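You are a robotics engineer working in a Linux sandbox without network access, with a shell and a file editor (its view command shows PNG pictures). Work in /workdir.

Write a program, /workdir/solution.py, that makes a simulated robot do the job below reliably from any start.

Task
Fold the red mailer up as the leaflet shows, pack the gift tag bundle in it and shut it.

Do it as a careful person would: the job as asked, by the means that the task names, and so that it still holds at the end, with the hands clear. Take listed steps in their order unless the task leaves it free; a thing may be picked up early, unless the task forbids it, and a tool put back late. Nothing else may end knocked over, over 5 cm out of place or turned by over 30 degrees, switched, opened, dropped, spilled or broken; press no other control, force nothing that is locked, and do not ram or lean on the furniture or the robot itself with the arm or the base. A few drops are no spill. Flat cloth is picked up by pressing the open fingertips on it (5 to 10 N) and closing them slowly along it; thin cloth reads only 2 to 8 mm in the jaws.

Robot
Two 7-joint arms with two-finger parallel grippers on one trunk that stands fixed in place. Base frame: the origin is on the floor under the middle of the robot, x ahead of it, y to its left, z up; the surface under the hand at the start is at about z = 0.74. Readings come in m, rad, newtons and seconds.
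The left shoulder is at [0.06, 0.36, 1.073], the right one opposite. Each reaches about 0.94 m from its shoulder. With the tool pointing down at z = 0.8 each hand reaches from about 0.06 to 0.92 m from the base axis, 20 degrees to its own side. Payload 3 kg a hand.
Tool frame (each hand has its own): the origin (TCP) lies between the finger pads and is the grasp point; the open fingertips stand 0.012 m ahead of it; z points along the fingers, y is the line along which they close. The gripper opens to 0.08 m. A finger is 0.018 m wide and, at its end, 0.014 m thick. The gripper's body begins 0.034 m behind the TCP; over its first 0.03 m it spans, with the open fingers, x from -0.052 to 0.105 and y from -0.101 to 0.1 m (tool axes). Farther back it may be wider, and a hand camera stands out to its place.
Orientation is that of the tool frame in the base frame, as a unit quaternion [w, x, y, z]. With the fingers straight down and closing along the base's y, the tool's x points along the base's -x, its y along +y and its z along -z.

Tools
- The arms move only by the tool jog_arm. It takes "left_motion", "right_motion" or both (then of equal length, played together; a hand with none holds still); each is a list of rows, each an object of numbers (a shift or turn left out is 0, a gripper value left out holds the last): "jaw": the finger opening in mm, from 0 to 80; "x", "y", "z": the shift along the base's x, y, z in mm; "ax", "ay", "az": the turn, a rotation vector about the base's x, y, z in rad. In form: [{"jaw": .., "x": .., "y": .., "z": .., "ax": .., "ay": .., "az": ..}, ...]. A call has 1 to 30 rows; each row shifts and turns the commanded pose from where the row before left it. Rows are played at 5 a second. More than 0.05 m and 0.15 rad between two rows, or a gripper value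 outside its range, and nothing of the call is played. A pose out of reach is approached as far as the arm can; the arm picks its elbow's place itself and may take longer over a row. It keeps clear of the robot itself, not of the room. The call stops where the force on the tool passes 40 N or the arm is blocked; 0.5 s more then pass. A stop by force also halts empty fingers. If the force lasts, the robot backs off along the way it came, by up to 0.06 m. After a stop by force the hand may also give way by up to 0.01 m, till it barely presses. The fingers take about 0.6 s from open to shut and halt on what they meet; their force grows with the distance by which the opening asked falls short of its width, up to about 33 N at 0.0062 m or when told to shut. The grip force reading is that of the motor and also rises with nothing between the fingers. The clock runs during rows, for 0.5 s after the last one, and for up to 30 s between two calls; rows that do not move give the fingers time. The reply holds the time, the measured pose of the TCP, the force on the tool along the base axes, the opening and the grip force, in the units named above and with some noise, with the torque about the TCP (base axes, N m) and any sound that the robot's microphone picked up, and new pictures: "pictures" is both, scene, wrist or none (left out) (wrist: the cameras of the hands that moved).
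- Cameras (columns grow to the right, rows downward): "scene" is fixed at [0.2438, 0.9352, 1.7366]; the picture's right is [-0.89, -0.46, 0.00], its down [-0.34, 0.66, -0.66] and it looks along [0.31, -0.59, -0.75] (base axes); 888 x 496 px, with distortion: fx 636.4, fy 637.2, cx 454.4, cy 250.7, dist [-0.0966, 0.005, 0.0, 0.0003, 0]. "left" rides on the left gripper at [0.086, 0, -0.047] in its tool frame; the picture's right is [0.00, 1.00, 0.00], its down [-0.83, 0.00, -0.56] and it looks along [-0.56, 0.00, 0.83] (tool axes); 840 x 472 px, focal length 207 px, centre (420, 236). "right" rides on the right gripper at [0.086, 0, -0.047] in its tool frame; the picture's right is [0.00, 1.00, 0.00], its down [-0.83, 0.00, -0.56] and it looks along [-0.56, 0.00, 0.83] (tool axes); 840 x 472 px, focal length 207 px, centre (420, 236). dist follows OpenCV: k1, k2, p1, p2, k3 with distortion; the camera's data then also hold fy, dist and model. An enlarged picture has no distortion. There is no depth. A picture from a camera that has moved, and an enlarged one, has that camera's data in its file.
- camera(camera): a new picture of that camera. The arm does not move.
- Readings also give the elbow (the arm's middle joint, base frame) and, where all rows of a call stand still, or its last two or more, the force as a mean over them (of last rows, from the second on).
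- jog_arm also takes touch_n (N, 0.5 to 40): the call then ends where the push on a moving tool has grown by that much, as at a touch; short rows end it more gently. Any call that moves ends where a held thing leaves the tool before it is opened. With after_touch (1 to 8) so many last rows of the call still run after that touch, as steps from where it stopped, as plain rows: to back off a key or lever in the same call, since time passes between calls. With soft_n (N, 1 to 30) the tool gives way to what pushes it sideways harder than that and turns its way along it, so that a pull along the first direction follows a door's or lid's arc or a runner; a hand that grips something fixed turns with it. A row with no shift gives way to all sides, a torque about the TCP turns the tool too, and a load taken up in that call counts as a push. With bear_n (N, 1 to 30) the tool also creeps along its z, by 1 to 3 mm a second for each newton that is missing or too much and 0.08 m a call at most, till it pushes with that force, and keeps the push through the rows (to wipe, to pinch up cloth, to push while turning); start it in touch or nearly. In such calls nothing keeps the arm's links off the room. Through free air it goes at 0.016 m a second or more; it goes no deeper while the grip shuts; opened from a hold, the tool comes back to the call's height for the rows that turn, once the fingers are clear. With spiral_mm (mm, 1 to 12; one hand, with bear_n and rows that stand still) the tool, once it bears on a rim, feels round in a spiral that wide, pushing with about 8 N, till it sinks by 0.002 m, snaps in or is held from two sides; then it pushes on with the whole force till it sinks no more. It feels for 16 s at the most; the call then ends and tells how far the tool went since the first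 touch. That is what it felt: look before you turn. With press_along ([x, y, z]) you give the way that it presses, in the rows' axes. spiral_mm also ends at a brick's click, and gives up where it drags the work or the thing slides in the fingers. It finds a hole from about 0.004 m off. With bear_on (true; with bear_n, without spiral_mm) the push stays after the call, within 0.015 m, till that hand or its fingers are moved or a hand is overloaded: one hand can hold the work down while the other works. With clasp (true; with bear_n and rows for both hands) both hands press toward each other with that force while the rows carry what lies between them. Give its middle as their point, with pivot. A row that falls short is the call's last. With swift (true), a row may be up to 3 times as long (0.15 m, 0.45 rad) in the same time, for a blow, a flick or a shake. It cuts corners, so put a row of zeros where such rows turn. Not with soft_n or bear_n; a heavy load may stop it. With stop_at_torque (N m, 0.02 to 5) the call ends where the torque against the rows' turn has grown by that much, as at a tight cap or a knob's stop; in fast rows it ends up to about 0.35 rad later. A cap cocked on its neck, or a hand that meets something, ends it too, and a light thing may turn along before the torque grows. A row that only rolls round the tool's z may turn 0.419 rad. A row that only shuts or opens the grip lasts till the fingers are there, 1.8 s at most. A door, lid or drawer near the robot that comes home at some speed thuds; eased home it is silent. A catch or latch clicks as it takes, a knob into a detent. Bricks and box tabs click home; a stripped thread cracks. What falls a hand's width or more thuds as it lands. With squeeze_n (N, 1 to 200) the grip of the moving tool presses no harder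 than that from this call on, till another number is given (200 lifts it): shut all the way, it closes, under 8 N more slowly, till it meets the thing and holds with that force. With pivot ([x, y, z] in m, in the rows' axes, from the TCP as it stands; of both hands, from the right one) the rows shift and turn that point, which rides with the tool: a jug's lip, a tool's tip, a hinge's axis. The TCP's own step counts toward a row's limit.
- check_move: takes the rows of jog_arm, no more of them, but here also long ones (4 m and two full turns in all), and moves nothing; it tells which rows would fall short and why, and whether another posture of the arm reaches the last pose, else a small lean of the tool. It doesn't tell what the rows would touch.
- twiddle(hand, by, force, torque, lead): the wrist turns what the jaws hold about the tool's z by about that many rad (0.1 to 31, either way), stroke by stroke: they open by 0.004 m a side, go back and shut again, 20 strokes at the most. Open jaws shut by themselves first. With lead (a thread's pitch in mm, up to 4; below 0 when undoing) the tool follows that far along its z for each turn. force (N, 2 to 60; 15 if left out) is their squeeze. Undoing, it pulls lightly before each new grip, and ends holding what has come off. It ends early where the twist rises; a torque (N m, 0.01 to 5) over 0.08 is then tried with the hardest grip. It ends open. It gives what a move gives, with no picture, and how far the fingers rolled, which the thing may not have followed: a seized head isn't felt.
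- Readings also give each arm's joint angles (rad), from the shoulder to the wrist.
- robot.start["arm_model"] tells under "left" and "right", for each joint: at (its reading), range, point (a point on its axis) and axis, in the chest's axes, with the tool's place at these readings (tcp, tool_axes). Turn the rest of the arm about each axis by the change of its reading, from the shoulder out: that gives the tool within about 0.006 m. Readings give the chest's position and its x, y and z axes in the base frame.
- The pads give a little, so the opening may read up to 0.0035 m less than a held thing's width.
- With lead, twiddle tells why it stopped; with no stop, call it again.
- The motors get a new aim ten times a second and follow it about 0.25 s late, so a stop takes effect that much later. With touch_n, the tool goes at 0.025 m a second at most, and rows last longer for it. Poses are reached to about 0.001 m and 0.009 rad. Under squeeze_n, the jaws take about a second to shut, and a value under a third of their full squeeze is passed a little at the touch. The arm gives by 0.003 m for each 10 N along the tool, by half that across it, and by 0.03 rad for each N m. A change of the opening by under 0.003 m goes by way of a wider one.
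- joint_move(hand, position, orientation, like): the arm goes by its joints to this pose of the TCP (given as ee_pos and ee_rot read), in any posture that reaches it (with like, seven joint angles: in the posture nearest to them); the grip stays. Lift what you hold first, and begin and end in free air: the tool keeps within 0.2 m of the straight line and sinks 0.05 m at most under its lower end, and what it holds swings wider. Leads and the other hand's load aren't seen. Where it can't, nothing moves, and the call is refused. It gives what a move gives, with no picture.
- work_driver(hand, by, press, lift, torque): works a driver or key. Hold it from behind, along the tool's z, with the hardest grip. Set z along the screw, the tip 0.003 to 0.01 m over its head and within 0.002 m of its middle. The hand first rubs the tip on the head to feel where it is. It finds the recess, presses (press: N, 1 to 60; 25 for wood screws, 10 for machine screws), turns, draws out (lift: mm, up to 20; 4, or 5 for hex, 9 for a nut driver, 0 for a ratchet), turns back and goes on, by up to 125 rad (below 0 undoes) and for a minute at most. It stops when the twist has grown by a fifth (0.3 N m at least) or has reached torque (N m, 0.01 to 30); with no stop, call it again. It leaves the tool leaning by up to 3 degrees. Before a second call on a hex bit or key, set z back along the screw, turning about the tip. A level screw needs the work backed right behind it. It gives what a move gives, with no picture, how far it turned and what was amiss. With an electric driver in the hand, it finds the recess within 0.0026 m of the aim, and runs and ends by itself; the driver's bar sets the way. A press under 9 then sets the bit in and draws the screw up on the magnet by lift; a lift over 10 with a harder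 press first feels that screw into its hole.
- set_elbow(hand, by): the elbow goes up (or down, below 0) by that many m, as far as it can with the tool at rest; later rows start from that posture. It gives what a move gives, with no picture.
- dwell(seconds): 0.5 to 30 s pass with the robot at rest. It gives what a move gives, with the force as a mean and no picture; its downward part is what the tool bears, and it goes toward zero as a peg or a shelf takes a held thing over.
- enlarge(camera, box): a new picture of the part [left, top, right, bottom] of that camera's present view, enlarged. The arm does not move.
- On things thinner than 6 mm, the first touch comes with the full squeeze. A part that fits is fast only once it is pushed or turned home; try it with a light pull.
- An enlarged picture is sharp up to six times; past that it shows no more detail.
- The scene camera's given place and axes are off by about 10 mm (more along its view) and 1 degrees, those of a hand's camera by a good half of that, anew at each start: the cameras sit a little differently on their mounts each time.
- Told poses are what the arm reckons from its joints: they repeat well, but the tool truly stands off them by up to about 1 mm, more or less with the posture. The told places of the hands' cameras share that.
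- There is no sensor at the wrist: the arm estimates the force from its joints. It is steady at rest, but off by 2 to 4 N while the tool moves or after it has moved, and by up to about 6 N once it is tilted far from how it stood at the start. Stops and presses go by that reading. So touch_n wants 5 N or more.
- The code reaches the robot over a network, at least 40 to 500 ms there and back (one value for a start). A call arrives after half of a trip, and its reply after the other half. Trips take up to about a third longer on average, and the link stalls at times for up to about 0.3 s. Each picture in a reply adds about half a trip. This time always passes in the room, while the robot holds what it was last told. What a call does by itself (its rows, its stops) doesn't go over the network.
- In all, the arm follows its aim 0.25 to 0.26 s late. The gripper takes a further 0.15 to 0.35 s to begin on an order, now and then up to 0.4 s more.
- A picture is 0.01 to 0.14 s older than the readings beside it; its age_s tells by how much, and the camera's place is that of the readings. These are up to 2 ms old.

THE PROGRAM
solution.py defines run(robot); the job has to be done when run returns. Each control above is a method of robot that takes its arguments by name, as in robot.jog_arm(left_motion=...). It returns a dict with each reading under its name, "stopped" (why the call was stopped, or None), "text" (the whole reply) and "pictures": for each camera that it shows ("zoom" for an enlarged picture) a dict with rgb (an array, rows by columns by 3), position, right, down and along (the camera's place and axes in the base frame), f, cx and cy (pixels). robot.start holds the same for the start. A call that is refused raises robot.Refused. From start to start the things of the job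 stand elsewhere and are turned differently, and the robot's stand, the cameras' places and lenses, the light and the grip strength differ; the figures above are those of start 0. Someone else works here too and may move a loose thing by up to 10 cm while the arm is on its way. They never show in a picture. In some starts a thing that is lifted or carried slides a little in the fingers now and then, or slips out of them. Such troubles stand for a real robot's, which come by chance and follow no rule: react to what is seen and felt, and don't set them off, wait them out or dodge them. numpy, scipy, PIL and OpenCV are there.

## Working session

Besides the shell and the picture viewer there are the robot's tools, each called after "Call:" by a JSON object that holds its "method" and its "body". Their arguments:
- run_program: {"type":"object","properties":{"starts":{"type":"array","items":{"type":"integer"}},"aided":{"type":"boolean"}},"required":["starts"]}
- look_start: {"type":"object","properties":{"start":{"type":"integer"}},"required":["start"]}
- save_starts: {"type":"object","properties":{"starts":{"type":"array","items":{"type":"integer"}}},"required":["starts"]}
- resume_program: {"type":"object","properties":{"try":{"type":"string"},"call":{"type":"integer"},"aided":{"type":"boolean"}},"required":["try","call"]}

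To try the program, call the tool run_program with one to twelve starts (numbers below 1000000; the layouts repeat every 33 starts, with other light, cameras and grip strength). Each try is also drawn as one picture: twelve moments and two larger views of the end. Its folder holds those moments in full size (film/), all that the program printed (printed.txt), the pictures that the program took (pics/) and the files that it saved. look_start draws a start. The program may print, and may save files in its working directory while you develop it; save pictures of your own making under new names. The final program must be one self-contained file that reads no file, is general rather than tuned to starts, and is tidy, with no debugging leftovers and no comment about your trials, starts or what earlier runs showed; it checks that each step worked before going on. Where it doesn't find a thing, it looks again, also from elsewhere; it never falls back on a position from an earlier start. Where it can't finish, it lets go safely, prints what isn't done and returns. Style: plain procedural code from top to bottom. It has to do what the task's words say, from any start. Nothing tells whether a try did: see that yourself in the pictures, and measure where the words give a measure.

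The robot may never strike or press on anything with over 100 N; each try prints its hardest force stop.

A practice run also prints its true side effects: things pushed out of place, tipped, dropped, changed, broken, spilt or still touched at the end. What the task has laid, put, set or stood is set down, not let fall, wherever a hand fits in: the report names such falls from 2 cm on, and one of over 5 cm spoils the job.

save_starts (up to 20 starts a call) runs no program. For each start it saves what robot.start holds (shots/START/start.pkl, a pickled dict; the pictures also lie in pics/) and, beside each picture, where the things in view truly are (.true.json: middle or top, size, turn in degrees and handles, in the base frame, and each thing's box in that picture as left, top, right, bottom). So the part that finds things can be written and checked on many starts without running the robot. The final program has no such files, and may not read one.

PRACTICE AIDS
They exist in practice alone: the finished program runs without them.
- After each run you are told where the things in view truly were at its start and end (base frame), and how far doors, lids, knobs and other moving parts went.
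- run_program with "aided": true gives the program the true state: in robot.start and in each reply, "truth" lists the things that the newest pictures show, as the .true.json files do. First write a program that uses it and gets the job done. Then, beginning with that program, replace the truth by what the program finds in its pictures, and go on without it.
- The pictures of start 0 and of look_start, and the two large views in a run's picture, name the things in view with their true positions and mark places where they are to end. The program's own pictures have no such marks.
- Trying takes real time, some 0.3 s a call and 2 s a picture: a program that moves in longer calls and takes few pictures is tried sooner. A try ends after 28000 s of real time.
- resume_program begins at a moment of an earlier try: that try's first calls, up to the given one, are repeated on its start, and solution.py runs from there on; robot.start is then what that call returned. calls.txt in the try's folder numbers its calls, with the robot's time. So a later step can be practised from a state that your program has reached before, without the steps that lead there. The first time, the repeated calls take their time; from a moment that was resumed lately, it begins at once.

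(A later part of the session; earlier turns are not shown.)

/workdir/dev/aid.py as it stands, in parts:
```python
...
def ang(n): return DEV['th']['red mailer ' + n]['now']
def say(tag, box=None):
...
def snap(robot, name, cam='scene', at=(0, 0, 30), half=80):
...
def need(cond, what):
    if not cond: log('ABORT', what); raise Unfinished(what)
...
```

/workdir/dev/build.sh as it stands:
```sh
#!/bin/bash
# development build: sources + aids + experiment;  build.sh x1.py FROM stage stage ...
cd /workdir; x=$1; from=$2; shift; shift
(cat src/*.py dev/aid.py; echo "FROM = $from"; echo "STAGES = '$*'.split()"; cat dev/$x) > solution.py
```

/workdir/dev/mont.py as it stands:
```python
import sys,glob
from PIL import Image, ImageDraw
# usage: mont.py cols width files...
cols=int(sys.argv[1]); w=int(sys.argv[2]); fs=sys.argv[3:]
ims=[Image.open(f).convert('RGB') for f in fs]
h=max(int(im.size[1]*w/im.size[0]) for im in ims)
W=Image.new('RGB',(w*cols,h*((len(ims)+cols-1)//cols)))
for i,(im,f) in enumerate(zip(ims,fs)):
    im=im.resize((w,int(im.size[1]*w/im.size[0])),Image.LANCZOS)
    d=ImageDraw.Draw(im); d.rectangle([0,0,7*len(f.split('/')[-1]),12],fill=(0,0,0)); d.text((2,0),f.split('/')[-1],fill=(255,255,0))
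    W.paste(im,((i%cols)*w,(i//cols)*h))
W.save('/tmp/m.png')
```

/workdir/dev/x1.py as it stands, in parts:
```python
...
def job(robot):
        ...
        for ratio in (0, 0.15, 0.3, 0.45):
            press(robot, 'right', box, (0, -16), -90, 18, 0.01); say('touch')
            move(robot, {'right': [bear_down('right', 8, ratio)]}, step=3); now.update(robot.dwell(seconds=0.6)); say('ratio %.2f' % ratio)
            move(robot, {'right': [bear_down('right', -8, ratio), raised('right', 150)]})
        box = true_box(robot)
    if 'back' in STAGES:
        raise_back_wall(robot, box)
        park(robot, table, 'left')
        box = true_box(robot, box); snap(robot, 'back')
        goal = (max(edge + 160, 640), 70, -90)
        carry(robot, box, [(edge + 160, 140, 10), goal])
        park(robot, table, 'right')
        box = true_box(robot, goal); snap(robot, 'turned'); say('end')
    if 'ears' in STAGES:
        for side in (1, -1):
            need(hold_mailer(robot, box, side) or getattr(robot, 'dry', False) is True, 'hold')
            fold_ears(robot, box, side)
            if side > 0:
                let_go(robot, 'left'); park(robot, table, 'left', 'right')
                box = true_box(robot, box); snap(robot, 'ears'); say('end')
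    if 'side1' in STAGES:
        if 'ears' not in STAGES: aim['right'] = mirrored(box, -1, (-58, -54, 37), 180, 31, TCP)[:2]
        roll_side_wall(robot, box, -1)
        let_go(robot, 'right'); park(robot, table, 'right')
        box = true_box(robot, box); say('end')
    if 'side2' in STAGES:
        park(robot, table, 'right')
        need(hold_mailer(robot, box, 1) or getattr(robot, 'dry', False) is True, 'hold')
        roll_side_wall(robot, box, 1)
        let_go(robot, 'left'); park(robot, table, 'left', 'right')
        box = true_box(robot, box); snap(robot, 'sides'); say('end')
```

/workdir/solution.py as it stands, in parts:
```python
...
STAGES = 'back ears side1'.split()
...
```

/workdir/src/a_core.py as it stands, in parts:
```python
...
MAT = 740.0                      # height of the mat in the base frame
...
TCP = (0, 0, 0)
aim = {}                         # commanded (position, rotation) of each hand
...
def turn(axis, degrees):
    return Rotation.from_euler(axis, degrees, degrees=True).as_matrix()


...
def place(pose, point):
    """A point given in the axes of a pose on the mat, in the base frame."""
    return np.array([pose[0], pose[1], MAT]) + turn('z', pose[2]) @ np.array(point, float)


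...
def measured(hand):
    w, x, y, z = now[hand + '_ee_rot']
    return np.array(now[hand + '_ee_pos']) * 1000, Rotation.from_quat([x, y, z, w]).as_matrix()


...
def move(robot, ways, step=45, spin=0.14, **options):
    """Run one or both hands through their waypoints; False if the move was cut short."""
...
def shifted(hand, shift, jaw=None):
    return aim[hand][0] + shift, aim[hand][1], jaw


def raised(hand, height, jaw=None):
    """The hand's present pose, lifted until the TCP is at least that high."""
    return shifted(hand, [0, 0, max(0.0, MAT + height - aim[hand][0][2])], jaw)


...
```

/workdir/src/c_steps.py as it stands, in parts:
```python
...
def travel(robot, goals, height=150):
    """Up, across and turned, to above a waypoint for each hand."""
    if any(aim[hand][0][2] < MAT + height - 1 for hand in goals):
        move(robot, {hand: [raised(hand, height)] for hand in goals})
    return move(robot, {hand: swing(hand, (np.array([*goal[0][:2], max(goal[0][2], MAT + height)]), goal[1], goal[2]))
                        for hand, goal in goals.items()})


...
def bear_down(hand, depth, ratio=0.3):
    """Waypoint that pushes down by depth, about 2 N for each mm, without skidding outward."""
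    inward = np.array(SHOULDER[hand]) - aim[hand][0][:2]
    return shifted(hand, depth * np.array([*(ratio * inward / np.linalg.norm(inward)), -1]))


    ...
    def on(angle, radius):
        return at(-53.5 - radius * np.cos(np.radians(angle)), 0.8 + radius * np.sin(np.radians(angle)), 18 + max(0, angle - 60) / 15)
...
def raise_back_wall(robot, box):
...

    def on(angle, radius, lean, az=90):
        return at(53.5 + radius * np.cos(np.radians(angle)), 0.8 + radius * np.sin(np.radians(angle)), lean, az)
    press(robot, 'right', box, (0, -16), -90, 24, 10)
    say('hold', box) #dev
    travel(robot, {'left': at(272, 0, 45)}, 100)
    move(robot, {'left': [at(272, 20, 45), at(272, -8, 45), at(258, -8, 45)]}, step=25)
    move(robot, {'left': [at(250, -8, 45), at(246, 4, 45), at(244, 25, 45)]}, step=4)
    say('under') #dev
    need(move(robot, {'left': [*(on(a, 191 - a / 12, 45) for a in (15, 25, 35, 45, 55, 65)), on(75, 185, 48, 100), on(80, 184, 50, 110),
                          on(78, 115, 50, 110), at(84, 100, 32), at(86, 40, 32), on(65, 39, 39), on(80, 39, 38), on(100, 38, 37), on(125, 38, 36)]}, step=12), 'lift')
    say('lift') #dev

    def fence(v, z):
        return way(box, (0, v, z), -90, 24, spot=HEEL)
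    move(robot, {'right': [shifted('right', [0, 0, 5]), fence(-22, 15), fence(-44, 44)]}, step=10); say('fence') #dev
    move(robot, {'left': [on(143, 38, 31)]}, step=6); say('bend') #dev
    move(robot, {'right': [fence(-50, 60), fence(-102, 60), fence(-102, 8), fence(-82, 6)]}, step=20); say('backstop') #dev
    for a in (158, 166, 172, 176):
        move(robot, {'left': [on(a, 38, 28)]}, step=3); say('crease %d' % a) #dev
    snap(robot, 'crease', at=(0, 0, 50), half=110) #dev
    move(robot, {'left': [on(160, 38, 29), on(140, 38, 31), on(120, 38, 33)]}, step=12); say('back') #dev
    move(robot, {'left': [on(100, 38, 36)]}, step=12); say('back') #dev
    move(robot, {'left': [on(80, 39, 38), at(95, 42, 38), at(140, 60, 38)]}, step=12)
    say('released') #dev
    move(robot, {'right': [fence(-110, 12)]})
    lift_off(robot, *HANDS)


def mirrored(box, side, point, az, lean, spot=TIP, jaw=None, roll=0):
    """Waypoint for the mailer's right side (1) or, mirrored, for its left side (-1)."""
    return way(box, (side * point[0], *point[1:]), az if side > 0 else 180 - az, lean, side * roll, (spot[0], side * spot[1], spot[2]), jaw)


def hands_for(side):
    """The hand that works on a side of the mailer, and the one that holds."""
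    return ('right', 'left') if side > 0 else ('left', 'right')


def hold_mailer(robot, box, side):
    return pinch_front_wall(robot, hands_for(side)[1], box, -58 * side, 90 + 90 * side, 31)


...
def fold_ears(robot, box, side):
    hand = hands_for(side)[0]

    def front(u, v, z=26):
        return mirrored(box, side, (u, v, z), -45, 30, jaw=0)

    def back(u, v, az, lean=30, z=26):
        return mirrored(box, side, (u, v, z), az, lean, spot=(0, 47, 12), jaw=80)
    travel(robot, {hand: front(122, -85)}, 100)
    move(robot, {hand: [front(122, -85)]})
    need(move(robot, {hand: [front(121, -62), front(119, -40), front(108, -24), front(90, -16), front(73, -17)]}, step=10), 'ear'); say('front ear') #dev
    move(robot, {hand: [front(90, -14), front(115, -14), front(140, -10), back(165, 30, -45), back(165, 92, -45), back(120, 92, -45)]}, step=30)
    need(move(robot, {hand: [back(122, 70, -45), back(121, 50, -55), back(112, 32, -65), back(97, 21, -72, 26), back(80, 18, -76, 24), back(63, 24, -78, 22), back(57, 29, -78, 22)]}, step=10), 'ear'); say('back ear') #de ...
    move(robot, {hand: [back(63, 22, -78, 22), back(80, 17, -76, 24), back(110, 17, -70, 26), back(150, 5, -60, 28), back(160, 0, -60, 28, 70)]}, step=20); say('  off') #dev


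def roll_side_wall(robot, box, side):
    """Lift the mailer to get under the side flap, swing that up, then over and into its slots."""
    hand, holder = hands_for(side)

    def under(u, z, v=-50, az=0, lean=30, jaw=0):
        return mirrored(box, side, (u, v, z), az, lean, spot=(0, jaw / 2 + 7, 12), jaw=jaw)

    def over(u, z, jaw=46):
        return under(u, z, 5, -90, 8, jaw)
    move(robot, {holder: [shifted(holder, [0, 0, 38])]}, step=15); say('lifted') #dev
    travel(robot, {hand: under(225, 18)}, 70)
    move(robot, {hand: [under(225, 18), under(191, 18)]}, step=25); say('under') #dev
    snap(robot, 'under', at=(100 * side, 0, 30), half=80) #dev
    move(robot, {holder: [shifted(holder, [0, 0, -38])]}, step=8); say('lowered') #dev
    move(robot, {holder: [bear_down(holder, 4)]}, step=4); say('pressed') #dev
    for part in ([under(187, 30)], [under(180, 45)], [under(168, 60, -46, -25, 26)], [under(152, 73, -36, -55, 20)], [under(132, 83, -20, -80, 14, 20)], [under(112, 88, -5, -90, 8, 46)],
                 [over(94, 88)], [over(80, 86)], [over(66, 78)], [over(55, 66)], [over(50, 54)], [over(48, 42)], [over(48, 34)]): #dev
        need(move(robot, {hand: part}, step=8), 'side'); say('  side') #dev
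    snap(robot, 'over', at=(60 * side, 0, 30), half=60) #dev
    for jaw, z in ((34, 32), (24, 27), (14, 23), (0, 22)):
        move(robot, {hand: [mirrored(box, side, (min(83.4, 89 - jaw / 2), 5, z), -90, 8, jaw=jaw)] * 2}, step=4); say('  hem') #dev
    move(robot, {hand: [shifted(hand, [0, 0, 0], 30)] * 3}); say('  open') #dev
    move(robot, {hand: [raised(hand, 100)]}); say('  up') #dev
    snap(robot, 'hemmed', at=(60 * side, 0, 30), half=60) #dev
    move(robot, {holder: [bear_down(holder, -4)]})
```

View /tmp/m.png

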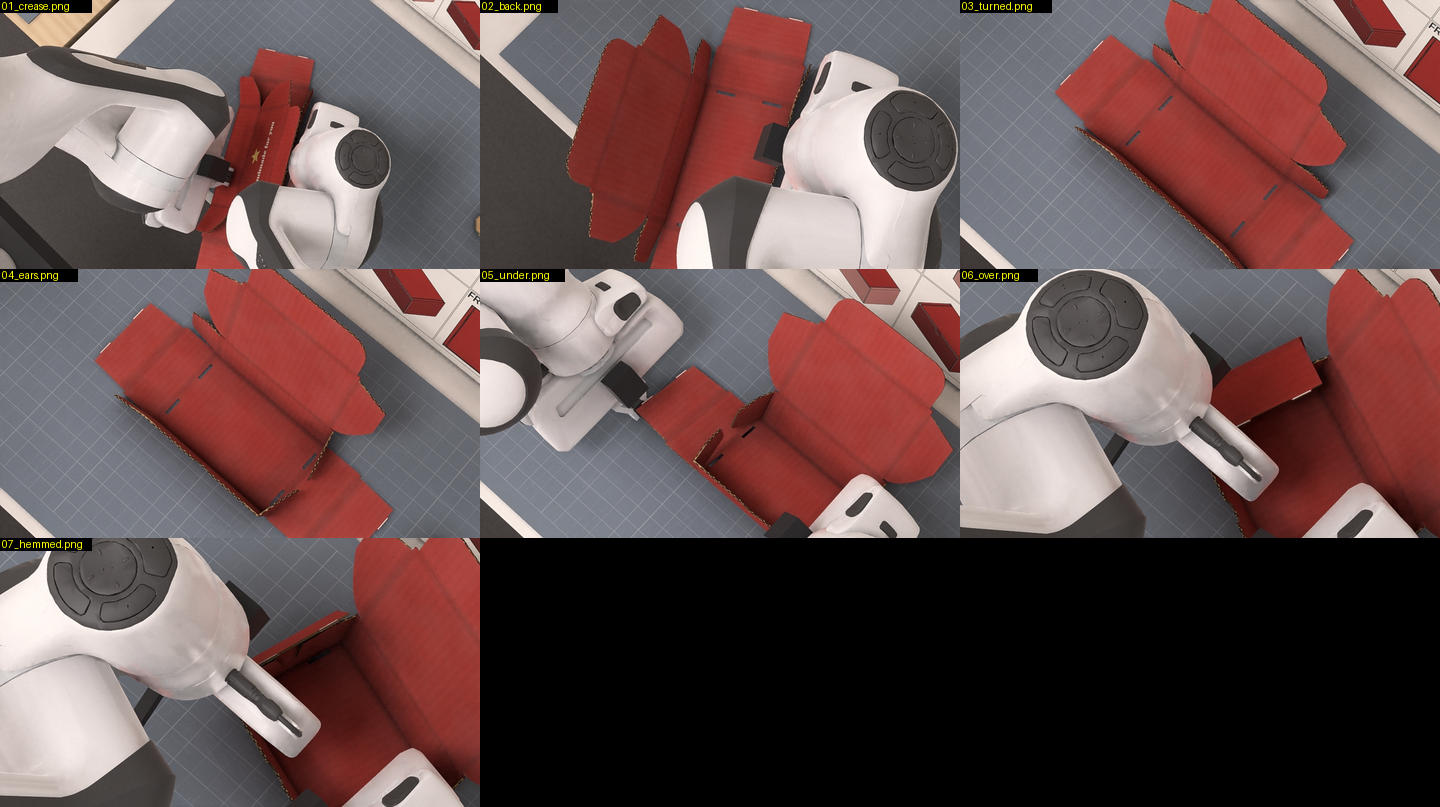

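```bash
cd /workdir; python - <<'E'
s=open('src/c_steps.py').read()
s=s.replace("""        move(robot, {hand: [raised(hand, height)] for hand in goals})
    return""","""        move(robot, {hand: [raised(hand, height)] for hand in goals})
    aim.update({hand: measured(hand) for hand in goals if np.linalg.norm(measured(hand)[0] - aim[hand][0]) > 1.5})
    return""")
s=s.replace("""    def on(angle, radius, lean, az=90):
        return at(53.5 + radius""","""    def on(angle, radius, lean, az=90, hinge=53.5):
        return at(hinge + radius""")
s=s.replace("at(86, 40, 32), on(65, 39, 39), on(80, 39, 38), on(100, 38, 37), on(125, 38, 36)]","at(88, 46, 32), on(65, 47, 39), on(80, 47, 38), on(100, 46, 37), on(124, 45, 36)]")
s=s.replace("on(143, 38, 31)]","on(138, 44, 31, hinge=50)]")
s=s.replace("""    for a in (158, 166, 172, 176):
        move(robot, {'left': [on(a, 38, 28)]}, step=3)""","""    for a in (150, 156, 160, 163):
        move(robot, {'left': [on(a, 44, 26, hinge=49)]}, step=3)""")
s=s.replace("[on(160, 38, 29), on(140, 38, 31), on(120, 38, 33)]","[on(140, 44, 30, hinge=49), on(120, 45, 33, hinge=49)]").replace("[on(100, 38, 36)]","[on(100, 45, 36, hinge=49)]").replace("[on(80, 39, 38), at(95, 42, 38), at(140, 60, 38)]","[on(80, 46, 38, hinge=49), at(95, 48, 38), at(140, 60, 38)]")
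s=s.replace("    snap(robot, 'crease', at=(0, 0, 50), half=110) #dev\n","")
s=s.replace("""    need(move(robot, {hand: [front(121, -62), front(119, -40), front(108, -24), front(90, -16), front(73, -17)]}, step=10), 'ear'); say('front ear') #dev""",
"""    need(move(robot, {hand: [front(121, -62), front(119, -40), front(108, -24), front(90, -16), front(74, -17)]}, step=10), 'ear'); say('front ear') #dev""")
i=s.index("def roll_side_wall")
s=s[:i]+'''def roll_side_wall(robot, box, side):
    """Rock the mailer to start the side flap, swing that up, then over and into its slots."""
    hand, holder = hands_for(side)
    grip, crease = aim[holder], place(box, (85.85 * side, 0, 0.8))

    def rocked(angle):
        rot = turn('z', box[2]) @ turn('y', side * angle) @ turn('z', -box[2])
        return crease + rot @ (grip[0] - crease), rot @ grip[1], None

    def at(u, z, az=0, lean=30, jaw=0):
        return mirrored(box, side, (u, -18, z), az, lean, spot=(0, jaw / 2 + 7, 12), jaw=jaw)
    travel(robot, {hand: at(290, 18)}, 120)
    for part in ((7, 15), (25, 35), (45, 55), (40, 25, 12, 0)): #dev
        need(move(robot, {holder: [rocked(a) for a in part]}, step=15), 'rock'); say('rock %d' % part[-1]) #dev
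    move(robot, {holder: [bear_down(holder, 3)]}, step=4)
    move(robot, {hand: [at(225, 18), at(195, 18)]}, step=30); say('under') #dev
    for part in ([at(174, 18)], [at(166, 38)], [at(154, 56)], [at(137, 71)], [at(118, 79, -15, 30, 20)], [at(97, 80, -25, 30, 46)], [at(81, 77, -35, 28, 46)], [at(66, 70, -55, 22, 46)], [at(55, 61, -75, 14, 46)],
                 [at(50, 54, -90, 8, 46)], [at(48, 42, -90, 8, 46)], [at(48, 34, -90, 8, 46)]): #dev
        need(move(robot, {hand: part}, step=8), 'side'); say('  side') #dev
    snap(robot, 'over', at=(60 * side, 0, 30), half=60) #dev
    for jaw, z in ((34, 32), (24, 27), (14, 23), (0, 22)):
        need(move(robot, {hand: [mirrored(box, side, (min(83.4, 89 - jaw / 2), -18, z), -90, 8, jaw=jaw)] * 2}, step=4), 'hem'); say('  hem') #dev
    move(robot, {hand: [shifted(hand, [0, 0, 0], 30)] * 3}); say('  open') #dev
    move(robot, {hand: [raised(hand, 100)]}); say('  up') #dev
    snap(robot, 'hemmed', at=(60 * side, 0, 30), half=60) #dev
    move(robot, {holder: [bear_down(holder, -3)]})
'''
open('src/c_steps.py','w').write(s)
E
sed -i "s/; snap(robot, 'back')//; s/; snap(robot, 'turned')//; s/; snap(robot, 'ears')//" dev/x1.py
dev/build.sh x1.py 62 back ears side1; python -c "
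import sys; sys.path.insert(0,'dev'); import dry
dry.go(390,(496.6,171.2,24.9))"
```

```text
---- 390 (496.6, 171.2, 24.9)
!! hold: arms=0(body/grip)
!! under: arms=0(body/l6) table=6(l body/table)
!! lift: arms=16(wrist/wrist) joint=0.09(l j4)
!! fence: arms=15(wrist/wrist)
!! bend: arms=9(wrist/wrist)
!! crease 160: arms=16(wrist/wrist)
!! crease 163: arms=15(wrist/wrist)
!! pinched: joint=0.08(l j4)
!!   side: arms=15(body/block)
!!   side: arms=10(body/block)
!!   side: arms=10(body/block)
!!   hem: arms=4(body/block)
!!   hem: arms=6(body/block)
!!   hem: arms=11(body/block)
!!   hem: arms=15(body/block)
!!   open: arms=15(body/block)
!! end: arms=15(body/block)
t=163
```

```bash
cd /workdir; sed -i "s/(u, -18, z), az, lean/(u, -12, z), az, lean/; s/89 - jaw \/ 2), -18, z), -90, 8/89 - jaw \/ 2), -12, z), -90, 5/; s/-90, 8, 46/-90, 5, 46/g" src/c_steps.py; sed -i "s/-58 \* side, 90 + 90 \* side, 31/-59 * side, 90 + 90 * side, 33/" src/c_steps.py; sed -i 's/(-58, -54, 37), 180, 31/(-59, -54, 37), 180, 33/' dev/x1.py
dev/build.sh x1.py 62 back ears side1; python -c "
import sys; sys.path.insert(0,'dev'); import dry
dry.go(390,(496.6,171.2,24.9))" | tail -8
```

```text
!! crease 163: arms=15(wrist/wrist)
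!! pinched: joint=0.08(l j4)
!!   side: arms=13(body/block)
!!   side: arms=13(body/block)
!!   hem: arms=7(body/block)
!!   hem: arms=10(body/block)
!!   hem: arms=15(body/block)
t=163
```

Call:
{"method": "resume_program", "body": {"try": "022_start15", "call": 62, "aided": true}}

```text
start 15: the program ran to its end; ended at 263 s after 92 calls; force stops 0; side effects: none; picture: runs/030_start15/film.png
truly, at the start (base frame, m): red mailer middle [0.595, 0.052, 0.741], turned -17.0 degrees; gift tag bundle middle [0.664, -0.204, 0.751], turned 82.0 degrees; red mailer inside top [0.596, 0.056, 0.742], turned -17.0 degrees; red mailer lid middle [0.64, 0.201, 0.741], turned to -0.0 degrees (shut 90.0, open 0.0); red mailer back wall middle [0.618, 0.127, 0.741], turned to -0.0 degrees (shut 90.0, open 0.0); red mailer left lid wing middle [0.549, 0.231, 0.741], turned to 0.0 degrees (shut 90.0, open 0.0); red mailer left back ear middle [0.515, 0.156, 0.741], turned to 0.0 degrees (shut 90.0, open 0.0); red mailer tuck flap middle [0.662, 0.272, 0.741], turned to -0.0 degrees (shut 90.0, open 0.0); red mailer right lid wing middle [0.733, 0.175, 0.741], turned to 0.0 degrees (shut 90.0, open 0.0); red mailer right back ear middle [0.719, 0.094, 0.741], turned to 0.0 degrees (shut 90.0, open 0.0); red mailer left outer wall middle [0.489, 0.084, 0.741], turned to -0.0 degrees (shut 90.0, open 0.0); red mailer left wall top middle [0.463, 0.092, 0.741], turned to 0.0 degrees (shut 90.0, open 0.0); red mailer left inner wall middle [0.437, 0.1, 0.741], turned to 0.0 degrees (shut 90.0, open 0.0); red mailer right outer wall middle [0.701, 0.02, 0.741], turned to -0.0 degrees (shut 90.0, open 0.0); red mailer front wall middle [0.572, -0.023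, 0.741], turned to 0.0 degrees (shut 90.0, open 0.0); red mailer right wall top middle [0.727, 0.012, 0.741], turned to 0.0 degrees (shut 90.0, open 0.0)
truly, at the end (base frame, m): red mailer middle [0.64, 0.071, 0.741], turned -90.0 degrees; gift tag bundle middle [0.664, -0.204, 0.751], turned 82.0 degrees; red mailer inside top [0.644, 0.071, 0.742], turned -90.0 degrees; red mailer left front ear middle [0.604, 0.163, 0.768], turned to 68.9 degrees (shut 90.0, open 0.0); red mailer left back ear middle [0.677, 0.161, 0.769], turned to 75.2 degrees (shut 90.0, open 0.0); red mailer left outer wall middle [0.64, 0.182, 0.745], turned to 9.0 degrees (shut 90.0, open 0.0); red mailer left lid wing middle [0.728, 0.167, 0.839], turned to 0.2 degrees (shut 90.0, open 0.0); red mailer left wall top middle [0.64, 0.209, 0.75], turned to 18.8 degrees (shut 90.0, open 0.0); red mailer left inner wall middle [0.64, 0.231, 0.765], turned to 7.5 degrees (shut 90.0, open 0.0); red mailer front wall middle [0.582, 0.072, 0.765], turned to 79.4 degrees (shut 90.0, open 0.0); red mailer lid middle [0.727, 0.071, 0.837], turned to -11.3 degrees (shut 90.0, open 0.0); red mailer back wall middle [0.699, 0.071, 0.765], turned to 76.5 degrees (shut 90.0, open 0.0); red mailer tuck flap middle [0.758, 0.071, 0.904], turned to -0.9 degrees (shut 90.0, open 0.0); red mailer right front ear middle [0.604, -0.018, 0.768], turned to 75.4 degrees (shut 90.0, open 0.0); red mailer right back ear middle [0.677, -0.018, 0.769], turned to 75.6 degrees (shut 90.0, open 0.0); red mailer right lid wing middle [0.727, -0.025, 0.839], turned to 0.1 degrees (shut 90.0, open 0.0)
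truly, parts that move: red mailer lid turns from 90 (shut) to 0 (open) degrees: -0 at the start, -30.3 to 7.2 on the way, -11.3 at the end; red mailer back wall turns from 90 (shut) to 0 (open) degrees: -0 at the start, -0 to 154.1 on the way, 76.5 at the end; red mailer left lid wing turns from 90 (shut) to 0 (open) degrees: 0 at the start, 0 to 0.4 on the way, 0.2 at the end; red mailer left back ear turns from 90 (shut) to 0 (open) degrees: 0 at the start, -28 to 150.5 on the way, 75.2 at the end; red mailer tuck flap turns from 90 (shut) to 0 (open) degrees: -0 at the start, -1 to 1.3 on the way, -0.9 at the end; red mailer right lid wing turns from 90 (shut) to 0 (open) degrees: 0 at the start, 0 to 0.1 on the way, 0.1 at the end; red mailer right back ear turns from 90 (shut) to 0 (open) degrees: 0 at the start, -10.5 to 148.3 on the way, 75.6 at the end; red mailer left outer wall turns from 90 (shut) to 0 (open) degrees: -0 at the start, -0.1 to 46.3 on the way, 9 at the end
```

```bash
cd /workdir; d=$(ls -d runs/*|tail -1); echo $d; cat $d/log.txt | cut -c1-210; python dev/mont.py 3 480 $d/0*.png
```

```text
runs/030_start15
true box [496.6 171.2 24.9] 
hold #67 t=104 R[0.8 -6.7 5.5] f[-1 0 19] | fwa=79 lfe=-7 rfe=-7 [0.3 -0.3 1.0] y0 t0
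under #70 t=112 L[-41.3 251.2 19.3] f[1 1 -1] w0.0 R[0.7 -6.8 5.4] f[-0 0 18] | bwa=6 fwa=79 l=5 lfe=-7 rfe=-7 [0.3 -0.3 1.0] y0 t0
lift #72 t=122 L[-42.2 37.9 34.3] f[-0 9 6] w0.0 R[0.8 -6.9 5.4] f[-0 1 19] | bwa=122 fwa=79 l=-17 lfe=-7 rfe=-7 [0.3 -0.3 1.0] y0 t0
fence #73 t=124 L[-42.7 36.2 33.2] f[-1 5 3] w0.0 R[-0.5 -34.5 48.0] f[-2 -1 -0] | bwa=122 fwa=79 l=-8 lfe=-7 rfe=-7 tf=1 [-0.6 -2.2 1.0] y0 t0
bend #74 t=126 L[-41.9 25.7 27.5] f[1 6 6] w0.0 R[-0.4 -34.5 47.5] f[-2 -2 -2] | bwa=135 fwa=79 l=-30 lfe=-7 rfe=-7 [0.4 -4.8 1.0] y1 t0
backstop #75 t=128 L[-42.1 25.0 26.2] f[0 2 2] w0.0 R[-0.1 -72.6 10.0] f[-1 -0 -1] | bwa=137 fwa=79 l=-11 lfe=-7 rfe=-7 [0.4 -4.8 1.0] y1 t0
crease 150 #76 t=129 L[-41.8 19.8 21.4] f[-0 6 11] w0.0 R[0.1 -73.0 10.2] f[-1 -1 -1] | bwa=146 fwa=79 l=-18 lbe=-6 lfe=-7 rfe=-7 tf=-1 [0.5 -7.1 1.0] y1 t0
crease 156 #77 t=130 L[-41.7 18.1 19.1] f[0 6 16] w0.0 R[0.0 -73.0 10.1] f[-0 -2 -1] | bwa=150 fwa=79 l=-23 lbe=-14 lfe=-7 rfe=-7 tf=-1 [0.5 -7.1 1.0] y1 t0
crease 160 #78 t=132 L[-41.6 16.9 17.4] f[-1 6 20] w0.0 R[-0.1 -72.9 10.1] f[0 -2 -1] | bwa=152 fwa=79 l=-27 lbe=-22 lfe=-7 rfe=-7 tf=-1 [0.5 -7.1 1.0] y1 t0
crease 163 #79 t=132 L[-41.6 16.5 16.3] f[-2 6 25] w0.0 R[-0.1 -72.9 10.2] f[1 -1 -2] | bwa=154 fwa=79 l=-30 lbe=-28 lfe=-7 rfe=-7 tf=-1 [0.5 -7.1 1.0] y1 t0
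back #80 t=134 L[-42.9 34.3 34.2] f[-1 1 -1] w0.0 R[0.1 -72.9 10.1] f[-0 -0 0] | bwa=119 fwa=79 l=-11 lbe=-10 lfe=-7 rfe=-7 tf=-1 [-0.4 -6.6 2.0] y1 t1
back #81 t=135 L[-42.7 48.2 39.6] f[-0 3 1] w0.0 R[0.1 -72.8 10.2] f[-0 -1 -0] | bwa=100 fwa=79 l=-11 lbe=-10 lfe=-7 rfe=-7 tf=-1 [0.5 -7.1 1.0] y1 t0
released #82 t=138 L[-42.8 147.1 53.7] f[1 -0 1] w0.0 R[0.1 -72.8 10.3] f[-1 -0 0] | bwa=85 fwa=79 l=-11 lbe=-10 lfe=-7 rfe=-7 tf=-1 [0.5 -7.1 1.0] y1 t0
true box [499.8 165.0 25.5] off [3.2 -6.2 0.6]
pinched #90 t=151 L[136.6 283.3 229.9] f[1 2 -0] R[35.2 -53.1 25.2] f[1 -1 -0] w1.8 | bwa=79 fwa=90 l=-11 lbe=-10 lfe=-7 rbe=-10 rfe=-7 [0.2 -0.1 1.0] y-1 t0
carried #91 t=156 L[-409.5 -139.1 229.9] f[-2 -1 -1] R[33.7 -54.3 26.5] f[1 1 0] w1.8 | bwa=79 fwa=89 l=-11 lbe=-10 lfe=-7 rbe=-10 rfe=-7 [-2.0 -1.0 2.0] y0 t1
true box [640.0 71.7 -90.0] off [0.0 1.7 0.0]
end #96 t=164 L[-408.1 -139.0 229.7] f[-1 -1 0] | lfe=-7 rfe=-7 [-0.3 0.0 1.0] y0 t0
pinched #99 t=170 L[-52.4 -52.4 26.9] f[-1 0 1] w1.8 | bwa=78 fwa=90 l=-11 lbe=-10 lfe=-7 rbe=-10 rfe=-7 [-0.3 1.0 1.0] y0 t0
front ear #102 t=177 L[-54.6 -52.6 26.9] f[-7 -2 2] w1.8 R[74.3 -16.8 27.6] f[6 1 -0] w0.0 | bwa=77 fwa=90 lbe=-10 lfe=-7 rbe=-10 rfe=143 [-2.3 1.0 1.0] y0 t0
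back ear #104 t=184 L[-52.5 -52.4 27.0] f[-1 -0 0] w1.8 R[102.9 38.0 26.4] f[1 -0 -2] | bwa=83 fwa=90 lbe=-10 lfe=-7 rbe=148 rfe=76 [-0.3 1.0 1.0] y0 t0
  off #105 t=186 L[-52.6 -52.3 27.0] f[-2 1 -1] w1.8 R[200.4 22.5 69.7] f[0 2 -2] | bwa=80 fwa=90 lbe=-10 lfe=-7 rbe=76 rfe=76 [-0.3 1.0 1.0] y0 t0
true box [640.7 72.0 -90.3] off [0.7 0.3 -0.3]
end #110 t=194 | lfe=-7 rfe=76 [-0.0 0.3 1.0] y0 t0
pinched #113 t=201 R[52.3 -54.4 27.3] f[1 0 0] w1.8 | bwa=78 fwa=90 l=-11 lbe=-10 lfe=-7 rbe=76 rfe=76 [1.0 -0.7 1.0] y0 t0
front ear #116 t=208 L[-74.7 -16.6 27.2] f[-5 2 3] w0.0 R[53.4 -54.6 27.2] f[5 -2 1] w1.8 | bwa=78 fwa=90 lbe=-10 lfe=138 rbe=76 rfe=76 [2.0 -0.7 1.0] y0 t0
back ear #118 t=215 L[-103.3 38.9 26.6] f[-3 -3 0] R[52.3 -54.4 27.4] f[2 1 -0] w1.8 | bwa=84 fwa=90 lbe=150 lfe=69 rbe=76 rfe=76 [1.0 -0.7 1.0] y0 t0
  off #119 t=218 L[-200.8 23.5 69.9] f[-3 -0 1] R[52.5 -54.3 27.5] f[2 -0 -2] w1.8 | bwa=81 fwa=90 lbe=76 lfe=69 rbe=76 rfe=76 [1.0 -0.7 1.0] y0 t0
rock 15 #122 t=222 L[-290.3 -5.2 109.8] f[-1 0 0] w0.0 R[40.9 -53.7 62.7] f[1 -1 0] w1.8 | bwa=80 fwa=88 l=-11 lbe=76 lfe=70 lowa=13 rbe=76 rfe=76 [-3.0 0.3 24.0] y0 t14
rock 35 #123 t=224 L[-290.4 -5.4 109.9] f[-1 0 1] w0.0 R[12.3 -54.5 102.4] f[1 -0 2] w1.8 | bwa=79 fwa=86 l=-11 lbe=75 lfe=78 liwa=1 lowa=28 rbe=76 rfe=76 [-17.0 0.2 51.0] y-1 t31
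rock 55 #124 t=225 L[-290.4 -5.4 109.9] f[-1 0 2] w0.0 R[-27.6 -54.4 129.7] f[-0 1 1] w1.8 | bwa=78 fwa=90 l=-11 lfe=87 liwa=2 lowa=46 rbe=76 rfe=76 [-40.0 -0.9 73.0] y-1 t51
rock 0 #125 t=228 L[-290.6 -5.3 109.7] f[-0 -0 1] w0.0 R[53.0 -53.9 28.8] f[-0 -1 5] w1.8 | bwa=77 fwa=90 l=-11 lbe=75 lfe=68 liwa=1 lowa=5 rbe=76 rfe=76 rowa=3 [-1.0 -0.7 6.0] y0 t3
under #127 t=231 L[-195.9 -5.0 17.6] f[-3 2 -1] w0.0 R[53.0 -54.0 28.8] f[2 -1 10] w1.8 | bwa=77 fwa=90 lbe=75 lfe=68 liwa=1 lowa=6 lwat=1 rbe=76 rfe=75 rowa=3 [-1.0 -0.7 6.0] y0 t3
  side #128 t=232 L[-176.9 -4.4 19.7] f[-10 0 2] w0.0 R[53.8 -54.0 27.6] f[2 -1 8] w1.8 | bwa=77 fwa=90 lbe=75 lfe=68 liwa=24 lwat=19 rbe=76 rfe=75 rowa=1 [2.0 -0.7 1.0] y0 t0
  side #129 t=234 L[-166.7 -5.3 37.9] f[-3 1 -1] w0.0 R[53.6 -54.4 27.9] f[1 -2 7] w1.8 | bwa=76 fwa=89 lbe=75 lfe=68 liwa=23 lowa=10 lwat=24 rbe=76 rfe=75 [1.0 -0.7 2.0] y0 t1
  side #130 t=235 L[-154.7 -5.3 56.7] f[-3 -1 -0] w0.0 R[53.4 -54.2 27.7] f[2 -1 8] w1.8 | bwa=76 fwa=89 lbe=75 lfe=69 liwa=22 lowa=10 lwat=46 rbe=76 rfe=75 [1.0 0.3 1.0] y0 t0
  side #131 t=236 L[-137.2 -5.0 71.8] f[-1 0 -0] w0.0 R[53.3 -53.8 27.6] f[0 1 7] w1.8 | bwa=76 fwa=89 lbe=75 lfe=69 liwa=8 lowa=8 lwat=19 rbe=76 rfe=75 [1.0 0.3 1.0] y0 t0
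  side #132 t=237 L[-123.4 4.6 79.7] f[-1 -1 -0] R[53.3 -53.8 27.6] f[1 1 8] w1.8 | bwa=76 fwa=90 lbe=75 lfe=69 liwa=8 lowa=7 lwat=19 rbe=76 rfe=75 [1.0 0.3 1.0] y0 t0
  side #133 t=238 L[-110.2 14.7 80.9] f[-2 -1 -2] R[53.3 -53.8 27.6] f[1 1 8] w1.8 | bwa=76 fwa=90 lbe=75 lfe=69 liwa=8 lowa=7 lwat=19 rbe=76 rfe=75 [1.0 0.3 1.0] y0 t0
  side #134 t=240 L[-99.2 12.9 76.9] f[-2 -2 1] R[53.3 -53.8 27.6] f[1 2 6] w1.8 | bwa=76 fwa=90 lbe=75 lfe=69 liwa=8 lowa=7 lwat=19 rbe=76 rfe=75 [1.0 -0.7 1.0] y0 t0
  side #135 t=241 L[-91.5 5.8 70.4] f[-1 -1 -0] R[53.1 -54.1 27.4] f[1 1 7] w1.8 | bwa=76 fwa=90 lbe=75 lfe=69 liwa=8 lowa=7 lwat=19 rbe=76 rfe=75 [1.0 -0.7 1.0] y0 t0
  side #136 t=242 L[-84.2 -3.6 62.1] f[-2 1 1] R[53.1 -54.2 27.4] f[1 0 7] w1.8 | bwa=76 fwa=90 lbe=75 lfe=69 liwa=8 lowa=7 lwat=19 rbe=76 rfe=75 [1.0 -0.7 1.0] y0 t0
  side #137 t=243 L[-80.1 -11.8 54.8] f[-3 -1 1] R[53.1 -54.2 27.5] f[1 1 8] w1.8 | bwa=76 fwa=90 lbe=75 lfe=69 liwa=8 lowa=7 lwat=19 rbe=76 rfe=75 [1.0 -0.7 1.0] y0 t0
  side #138 t=244 L[-78.0 -12.2 42.5] f[-1 -1 2] R[53.1 -54.2 27.5] f[2 -1 7] w1.8 | bwa=76 fwa=90 lbe=75 lfe=69 liwa=8 lowa=7 lwat=19 rbe=76 rfe=75 [1.0 -0.7 1.0] y0 t0
  side #139 t=245 L[-78.1 -12.0 34.4] f[0 -3 2] R[53.2 -54.2 27.5] f[-1 0 7] w1.8 | bwa=76 fwa=90 lbe=75 lfe=69 liwa=8 lowa=7 lwat=19 rbe=76 rfe=75 [1.0 -0.7 1.0] y0 t0
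  hem #142 t=247 L[-72.2 -12.1 32.5] f[-2 -2 1] R[53.2 -54.2 27.5] f[0 2 6] w1.8 | bwa=76 fwa=90 lbe=75 lfe=84 liwa=8 lowa=9 lwat=19 rbe=76 rfe=75 [1.0 -0.7 1.0] y0 t0
  hem #143 t=248 L[-77.2 -12.5 27.6] f[-2 -1 2] R[53.2 -54.2 27.5] f[1 -0 6] w1.8 | bwa=76 fwa=90 lbe=75 lfe=83 liwa=8 lowa=9 lwat=19 rbe=76 rfe=75 [1.0 -0.7 1.0] y0 t0
  hem #144 t=250 L[-82.2 -12.4 23.3] f[-1 -1 3] R[53.2 -54.2 27.5] f[1 1 5] w1.8 | bwa=76 fwa=90 lbe=75 lfe=83 liwa=8 lowa=9 lwat=19 rbe=76 rfe=75 [1.0 -0.7 1.0] y0 t0
  hem #145 t=251 L[-82.9 -12.4 22.3] f[1 -1 4] w1.8 R[53.1 -54.4 27.4] f[2 -0 6] w1.8 | bwa=76 fwa=90 lbe=75 lfe=90 liwa=8 lowa=9 lwat=19 rbe=76 rfe=75 [1.0 -0.7 1.0] y0 t0
  open #146 t=253 L[-83.7 -11.5 22.3] f[-1 -1 4] R[53.0 -54.3 27.5] f[1 -1 7] w1.8 | bwa=76 fwa=90 lbe=75 lfe=74 liwa=8 lowa=9 lwat=19 rbe=76 rfe=75 [1.0 -0.7 1.0] y0 t0
  up #147 t=254 L[-83.0 -12.7 88.8] f[-1 -1 -0] R[53.0 -54.3 27.5] f[2 -0 8] w1.8 | bwa=76 fwa=90 lbe=75 lfe=74 liwa=8 lowa=9 lwat=19 rbe=76 rfe=75 [1.0 -0.7 1.0] y0 t0
true box [639.6 71.3 -90.4] off [-1.1 -0.7 -0.0]
end #154 t=263 L[-84.1 -11.1 88.4] f[-1 -2 0] R[392.4 -137.6 229.8] f[1 1 0] | bwa=76 fwa=79 l=-11 lbe=75 lfe=69 liwa=8 lowa=9 lwat=19 rbe=76 rfe=75 [0.3 0.4 1.0] y0 t0
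```

```bash
cd /workdir; python - <<'E'
s=open('src/c_steps.py').read()
s=s.replace("for a in (150, 156, 160, 163):","for a in (150, 157):")
s=s.replace("""        return mirrored(box, side, (u, v, z), -45, 30, jaw=0)""","""        return mirrored(box, side, (u, v, z + 4), 0, 30, spot=(-9, -40, 12), jaw=80)""")
i=s.index("    travel(robot, {hand: front(122, -85)}, 100)")
j=s.index("    need(move(robot, {hand: [back(122, 70, -45)")
s=s[:i]+'''    travel(robot, {hand: front(112, -95)}, 100)
    move(robot, {hand: [front(112, -95)]})
    need(move(robot, {hand: [front(112, -62), front(108, -42), front(95, -30), front(80, -22), front(64, -25), front(54, -33), front(50, -41)]}, step=10), 'ear'); say('front ear') #dev
    move(robot, {hand: [front(54, -30), front(66, -20), front(95, -20), front(140, -20), back(165, 30, -45), back(165, 92, -45), back(120, 92, -45)]}, step=30); say('  off') #dev
'''+s[j:]
s=s.replace("""        return crease + rot @ (grip[0] - crease), rot @ grip[1], None""","""        return crease + rot @ (grip[0] - crease) - [0, 0, angle / 12], rot @ grip[1], None""")
s=s.replace("""    for part in ((7, 15), (25, 35), (45, 55), (40, 25, 12, 0)): #dev
        need(move(robot, {holder: [rocked(a) for a in part]}, step=15), 'rock'); say('rock %d' % part[-1]) #dev
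""","""    for part in ((7, 15, 25, 35, 45, 55, 62), (45, 30, 15, 2)): #dev
        need(move(robot, {holder: [rocked(a) for a in part]}, step=20), 'rock'); say('rock %d' % part[-1]) #dev
    move(robot, {holder: [(*grip, 12)] * 3}); move(robot, {holder: [(*grip, 0)] * 2}); say('regrip') #dev
""")
s=s.replace("[at(174, 18)], [at(166, 38)]","[at(178, 20)], [at(168, 38)]")
s=s.replace("""        need(move(robot, {hand: part}, step=8), 'side'); say('  side') #dev""","""        need(move(robot, {hand: part}, step=8), 'side'); say('  side'); need(getattr(robot, 'dry', False) is True or part[0][0][2] < MAT + 75 or ang(hand + ' outer wall') > 30, 'flap') #dev""")
open('src/c_steps.py','w').write(s)
s=open('dev/x1.py').read()
s=s.replace("""    if 'side1' in STAGES:
        if 'ears' not in STAGES: aim['right'] = mirrored(box, -1, (-59, -54, 37), 180, 33, TCP)[:2]
""","""    if 'ears2' in STAGES: fold_ears(robot, box, -1)
    if 'side1' in STAGES:
""")
open('dev/x1.py','w').write(s)
E
dev/build.sh x1.py 96 ears side1; python -c "
import sys; sys.path.insert(0,'dev'); import dry
dry.go(390,(640,70,-90))" | tail -12
```

```text
---- 390 (640, 70, -90)
!!   side: arms=13(body/block)
!!   side: arms=13(body/block)
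!!   hem: arms=7(body/block)
!!   hem: arms=10(body/block)
!!   hem: arms=15(body/block)
t=100
```

Call:
{"method": "resume_program", "body": {"try": "030_start15", "call": 96, "aided": true}}

```text
start 15: the program ran to its end; ended at 275 s after 59 calls; force stops 0; side effects: none; picture: runs/031_start15/film.png
truly, at the start (base frame, m): red mailer middle [0.595, 0.052, 0.741], turned -17.0 degrees; gift tag bundle middle [0.664, -0.204, 0.751], turned 82.0 degrees; red mailer inside top [0.596, 0.056, 0.742], turned -17.0 degrees; red mailer lid middle [0.64, 0.201, 0.741], turned to -0.0 degrees (shut 90.0, open 0.0); red mailer back wall middle [0.618, 0.127, 0.741], turned to -0.0 degrees (shut 90.0, open 0.0); red mailer left lid wing middle [0.549, 0.231, 0.741], turned to 0.0 degrees (shut 90.0, open 0.0); red mailer left back ear middle [0.515, 0.156, 0.741], turned to 0.0 degrees (shut 90.0, open 0.0); red mailer tuck flap middle [0.662, 0.272, 0.741], turned to -0.0 degrees (shut 90.0, open 0.0); red mailer right lid wing middle [0.733, 0.175, 0.741], turned to 0.0 degrees (shut 90.0, open 0.0); red mailer right back ear middle [0.719, 0.094, 0.741], turned to 0.0 degrees (shut 90.0, open 0.0); red mailer left outer wall middle [0.489, 0.084, 0.741], turned to -0.0 degrees (shut 90.0, open 0.0); red mailer left wall top middle [0.463, 0.092, 0.741], turned to 0.0 degrees (shut 90.0, open 0.0); red mailer left inner wall middle [0.437, 0.1, 0.741], turned to 0.0 degrees (shut 90.0, open 0.0); red mailer right outer wall middle [0.701, 0.02, 0.741], turned to -0.0 degrees (shut 90.0, open 0.0); red mailer front wall middle [0.572, -0.023, 0.741], turned to 0.0 degrees (shut 90.0, open 0.0); red mailer right wall top middle [0.727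, 0.012, 0.741], turned to 0.0 degrees (shut 90.0, open 0.0)
truly, at the end (base frame, m): red mailer middle [0.638, 0.076, 0.741], turned -90.0 degrees; gift tag bundle middle [0.664, -0.204, 0.751], turned 82.0 degrees; red mailer inside top [0.642, 0.076, 0.742], turned -90.0 degrees; red mailer left inner wall middle [0.637, 0.172, 0.797], turned to 65.2 degrees (shut 90.0, open 0.0); red mailer left wall top middle [0.637, 0.193, 0.782], turned to 34.0 degrees (shut 90.0, open 0.0); red mailer left front ear middle [0.602, 0.162, 0.768], turned to 81.5 degrees (shut 90.0, open 0.0); red mailer left outer wall middle [0.637, 0.177, 0.761], turned to 50.9 degrees (shut 90.0, open 0.0); red mailer left back ear middle [0.672, 0.163, 0.768], turned to 79.5 degrees (shut 90.0, open 0.0); red mailer left lid wing middle [0.719, 0.172, 0.841], turned to 0.2 degrees (shut 90.0, open 0.0); red mailer front wall middle [0.58, 0.075, 0.765], turned to 79.4 degrees (shut 90.0, open 0.0); red mailer lid middle [0.718, 0.076, 0.839], turned to -11.1 degrees (shut 90.0, open 0.0); red mailer back wall middle [0.695, 0.076, 0.766], turned to 80.1 degrees (shut 90.0, open 0.0); red mailer tuck flap middle [0.745, 0.076, 0.908], turned to -0.9 degrees (shut 90.0, open 0.0); red mailer right front ear middle [0.603, -0.012, 0.768], turned to 81.0 degrees (shut 90.0, open 0.0); red mailer right back ear middle [0.674, -0.013, 0.768], turned to 75.3 degrees (shut 90.0, open 0.0); red mailer right lid wing middle [0.72, -0.02, 0.841], turned to 0.1 degrees (shut 90.0, open 0.0)
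truly, parts that move: red mailer lid turns from 90 (shut) to 0 (open) degrees: -0 at the start, -30.3 to 7.2 on the way, -11.1 at the end; red mailer back wall turns from 90 (shut) to 0 (open) degrees: -0 at the start, -0 to 154.1 on the way, 80.1 at the end; red mailer left lid wing turns from 90 (shut) to 0 (open) degrees: 0 at the start, 0 to 0.4 on the way, 0.2 at the end; red mailer left back ear turns from 90 (shut) to 0 (open) degrees: 0 at the start, -28 to 149.3 on the way, 79.5 at the end; red mailer tuck flap turns from 90 (shut) to 0 (open) degrees: -0 at the start, -1 to 1.3 on the way, -0.9 at the end; red mailer right lid wing turns from 90 (shut) to 0 (open) degrees: 0 at the start, 0 to 0.1 on the way, 0.1 at the end; red mailer right back ear turns from 90 (shut) to 0 (open) degrees: 0 at the start, -10.5 to 148.5 on the way, 75.3 at the end; red mailer left outer wall turns from 90 (shut) to 0 (open) degrees: -0 at the start, -0.1 to 90.6 on the way, 50.9 at the end
```

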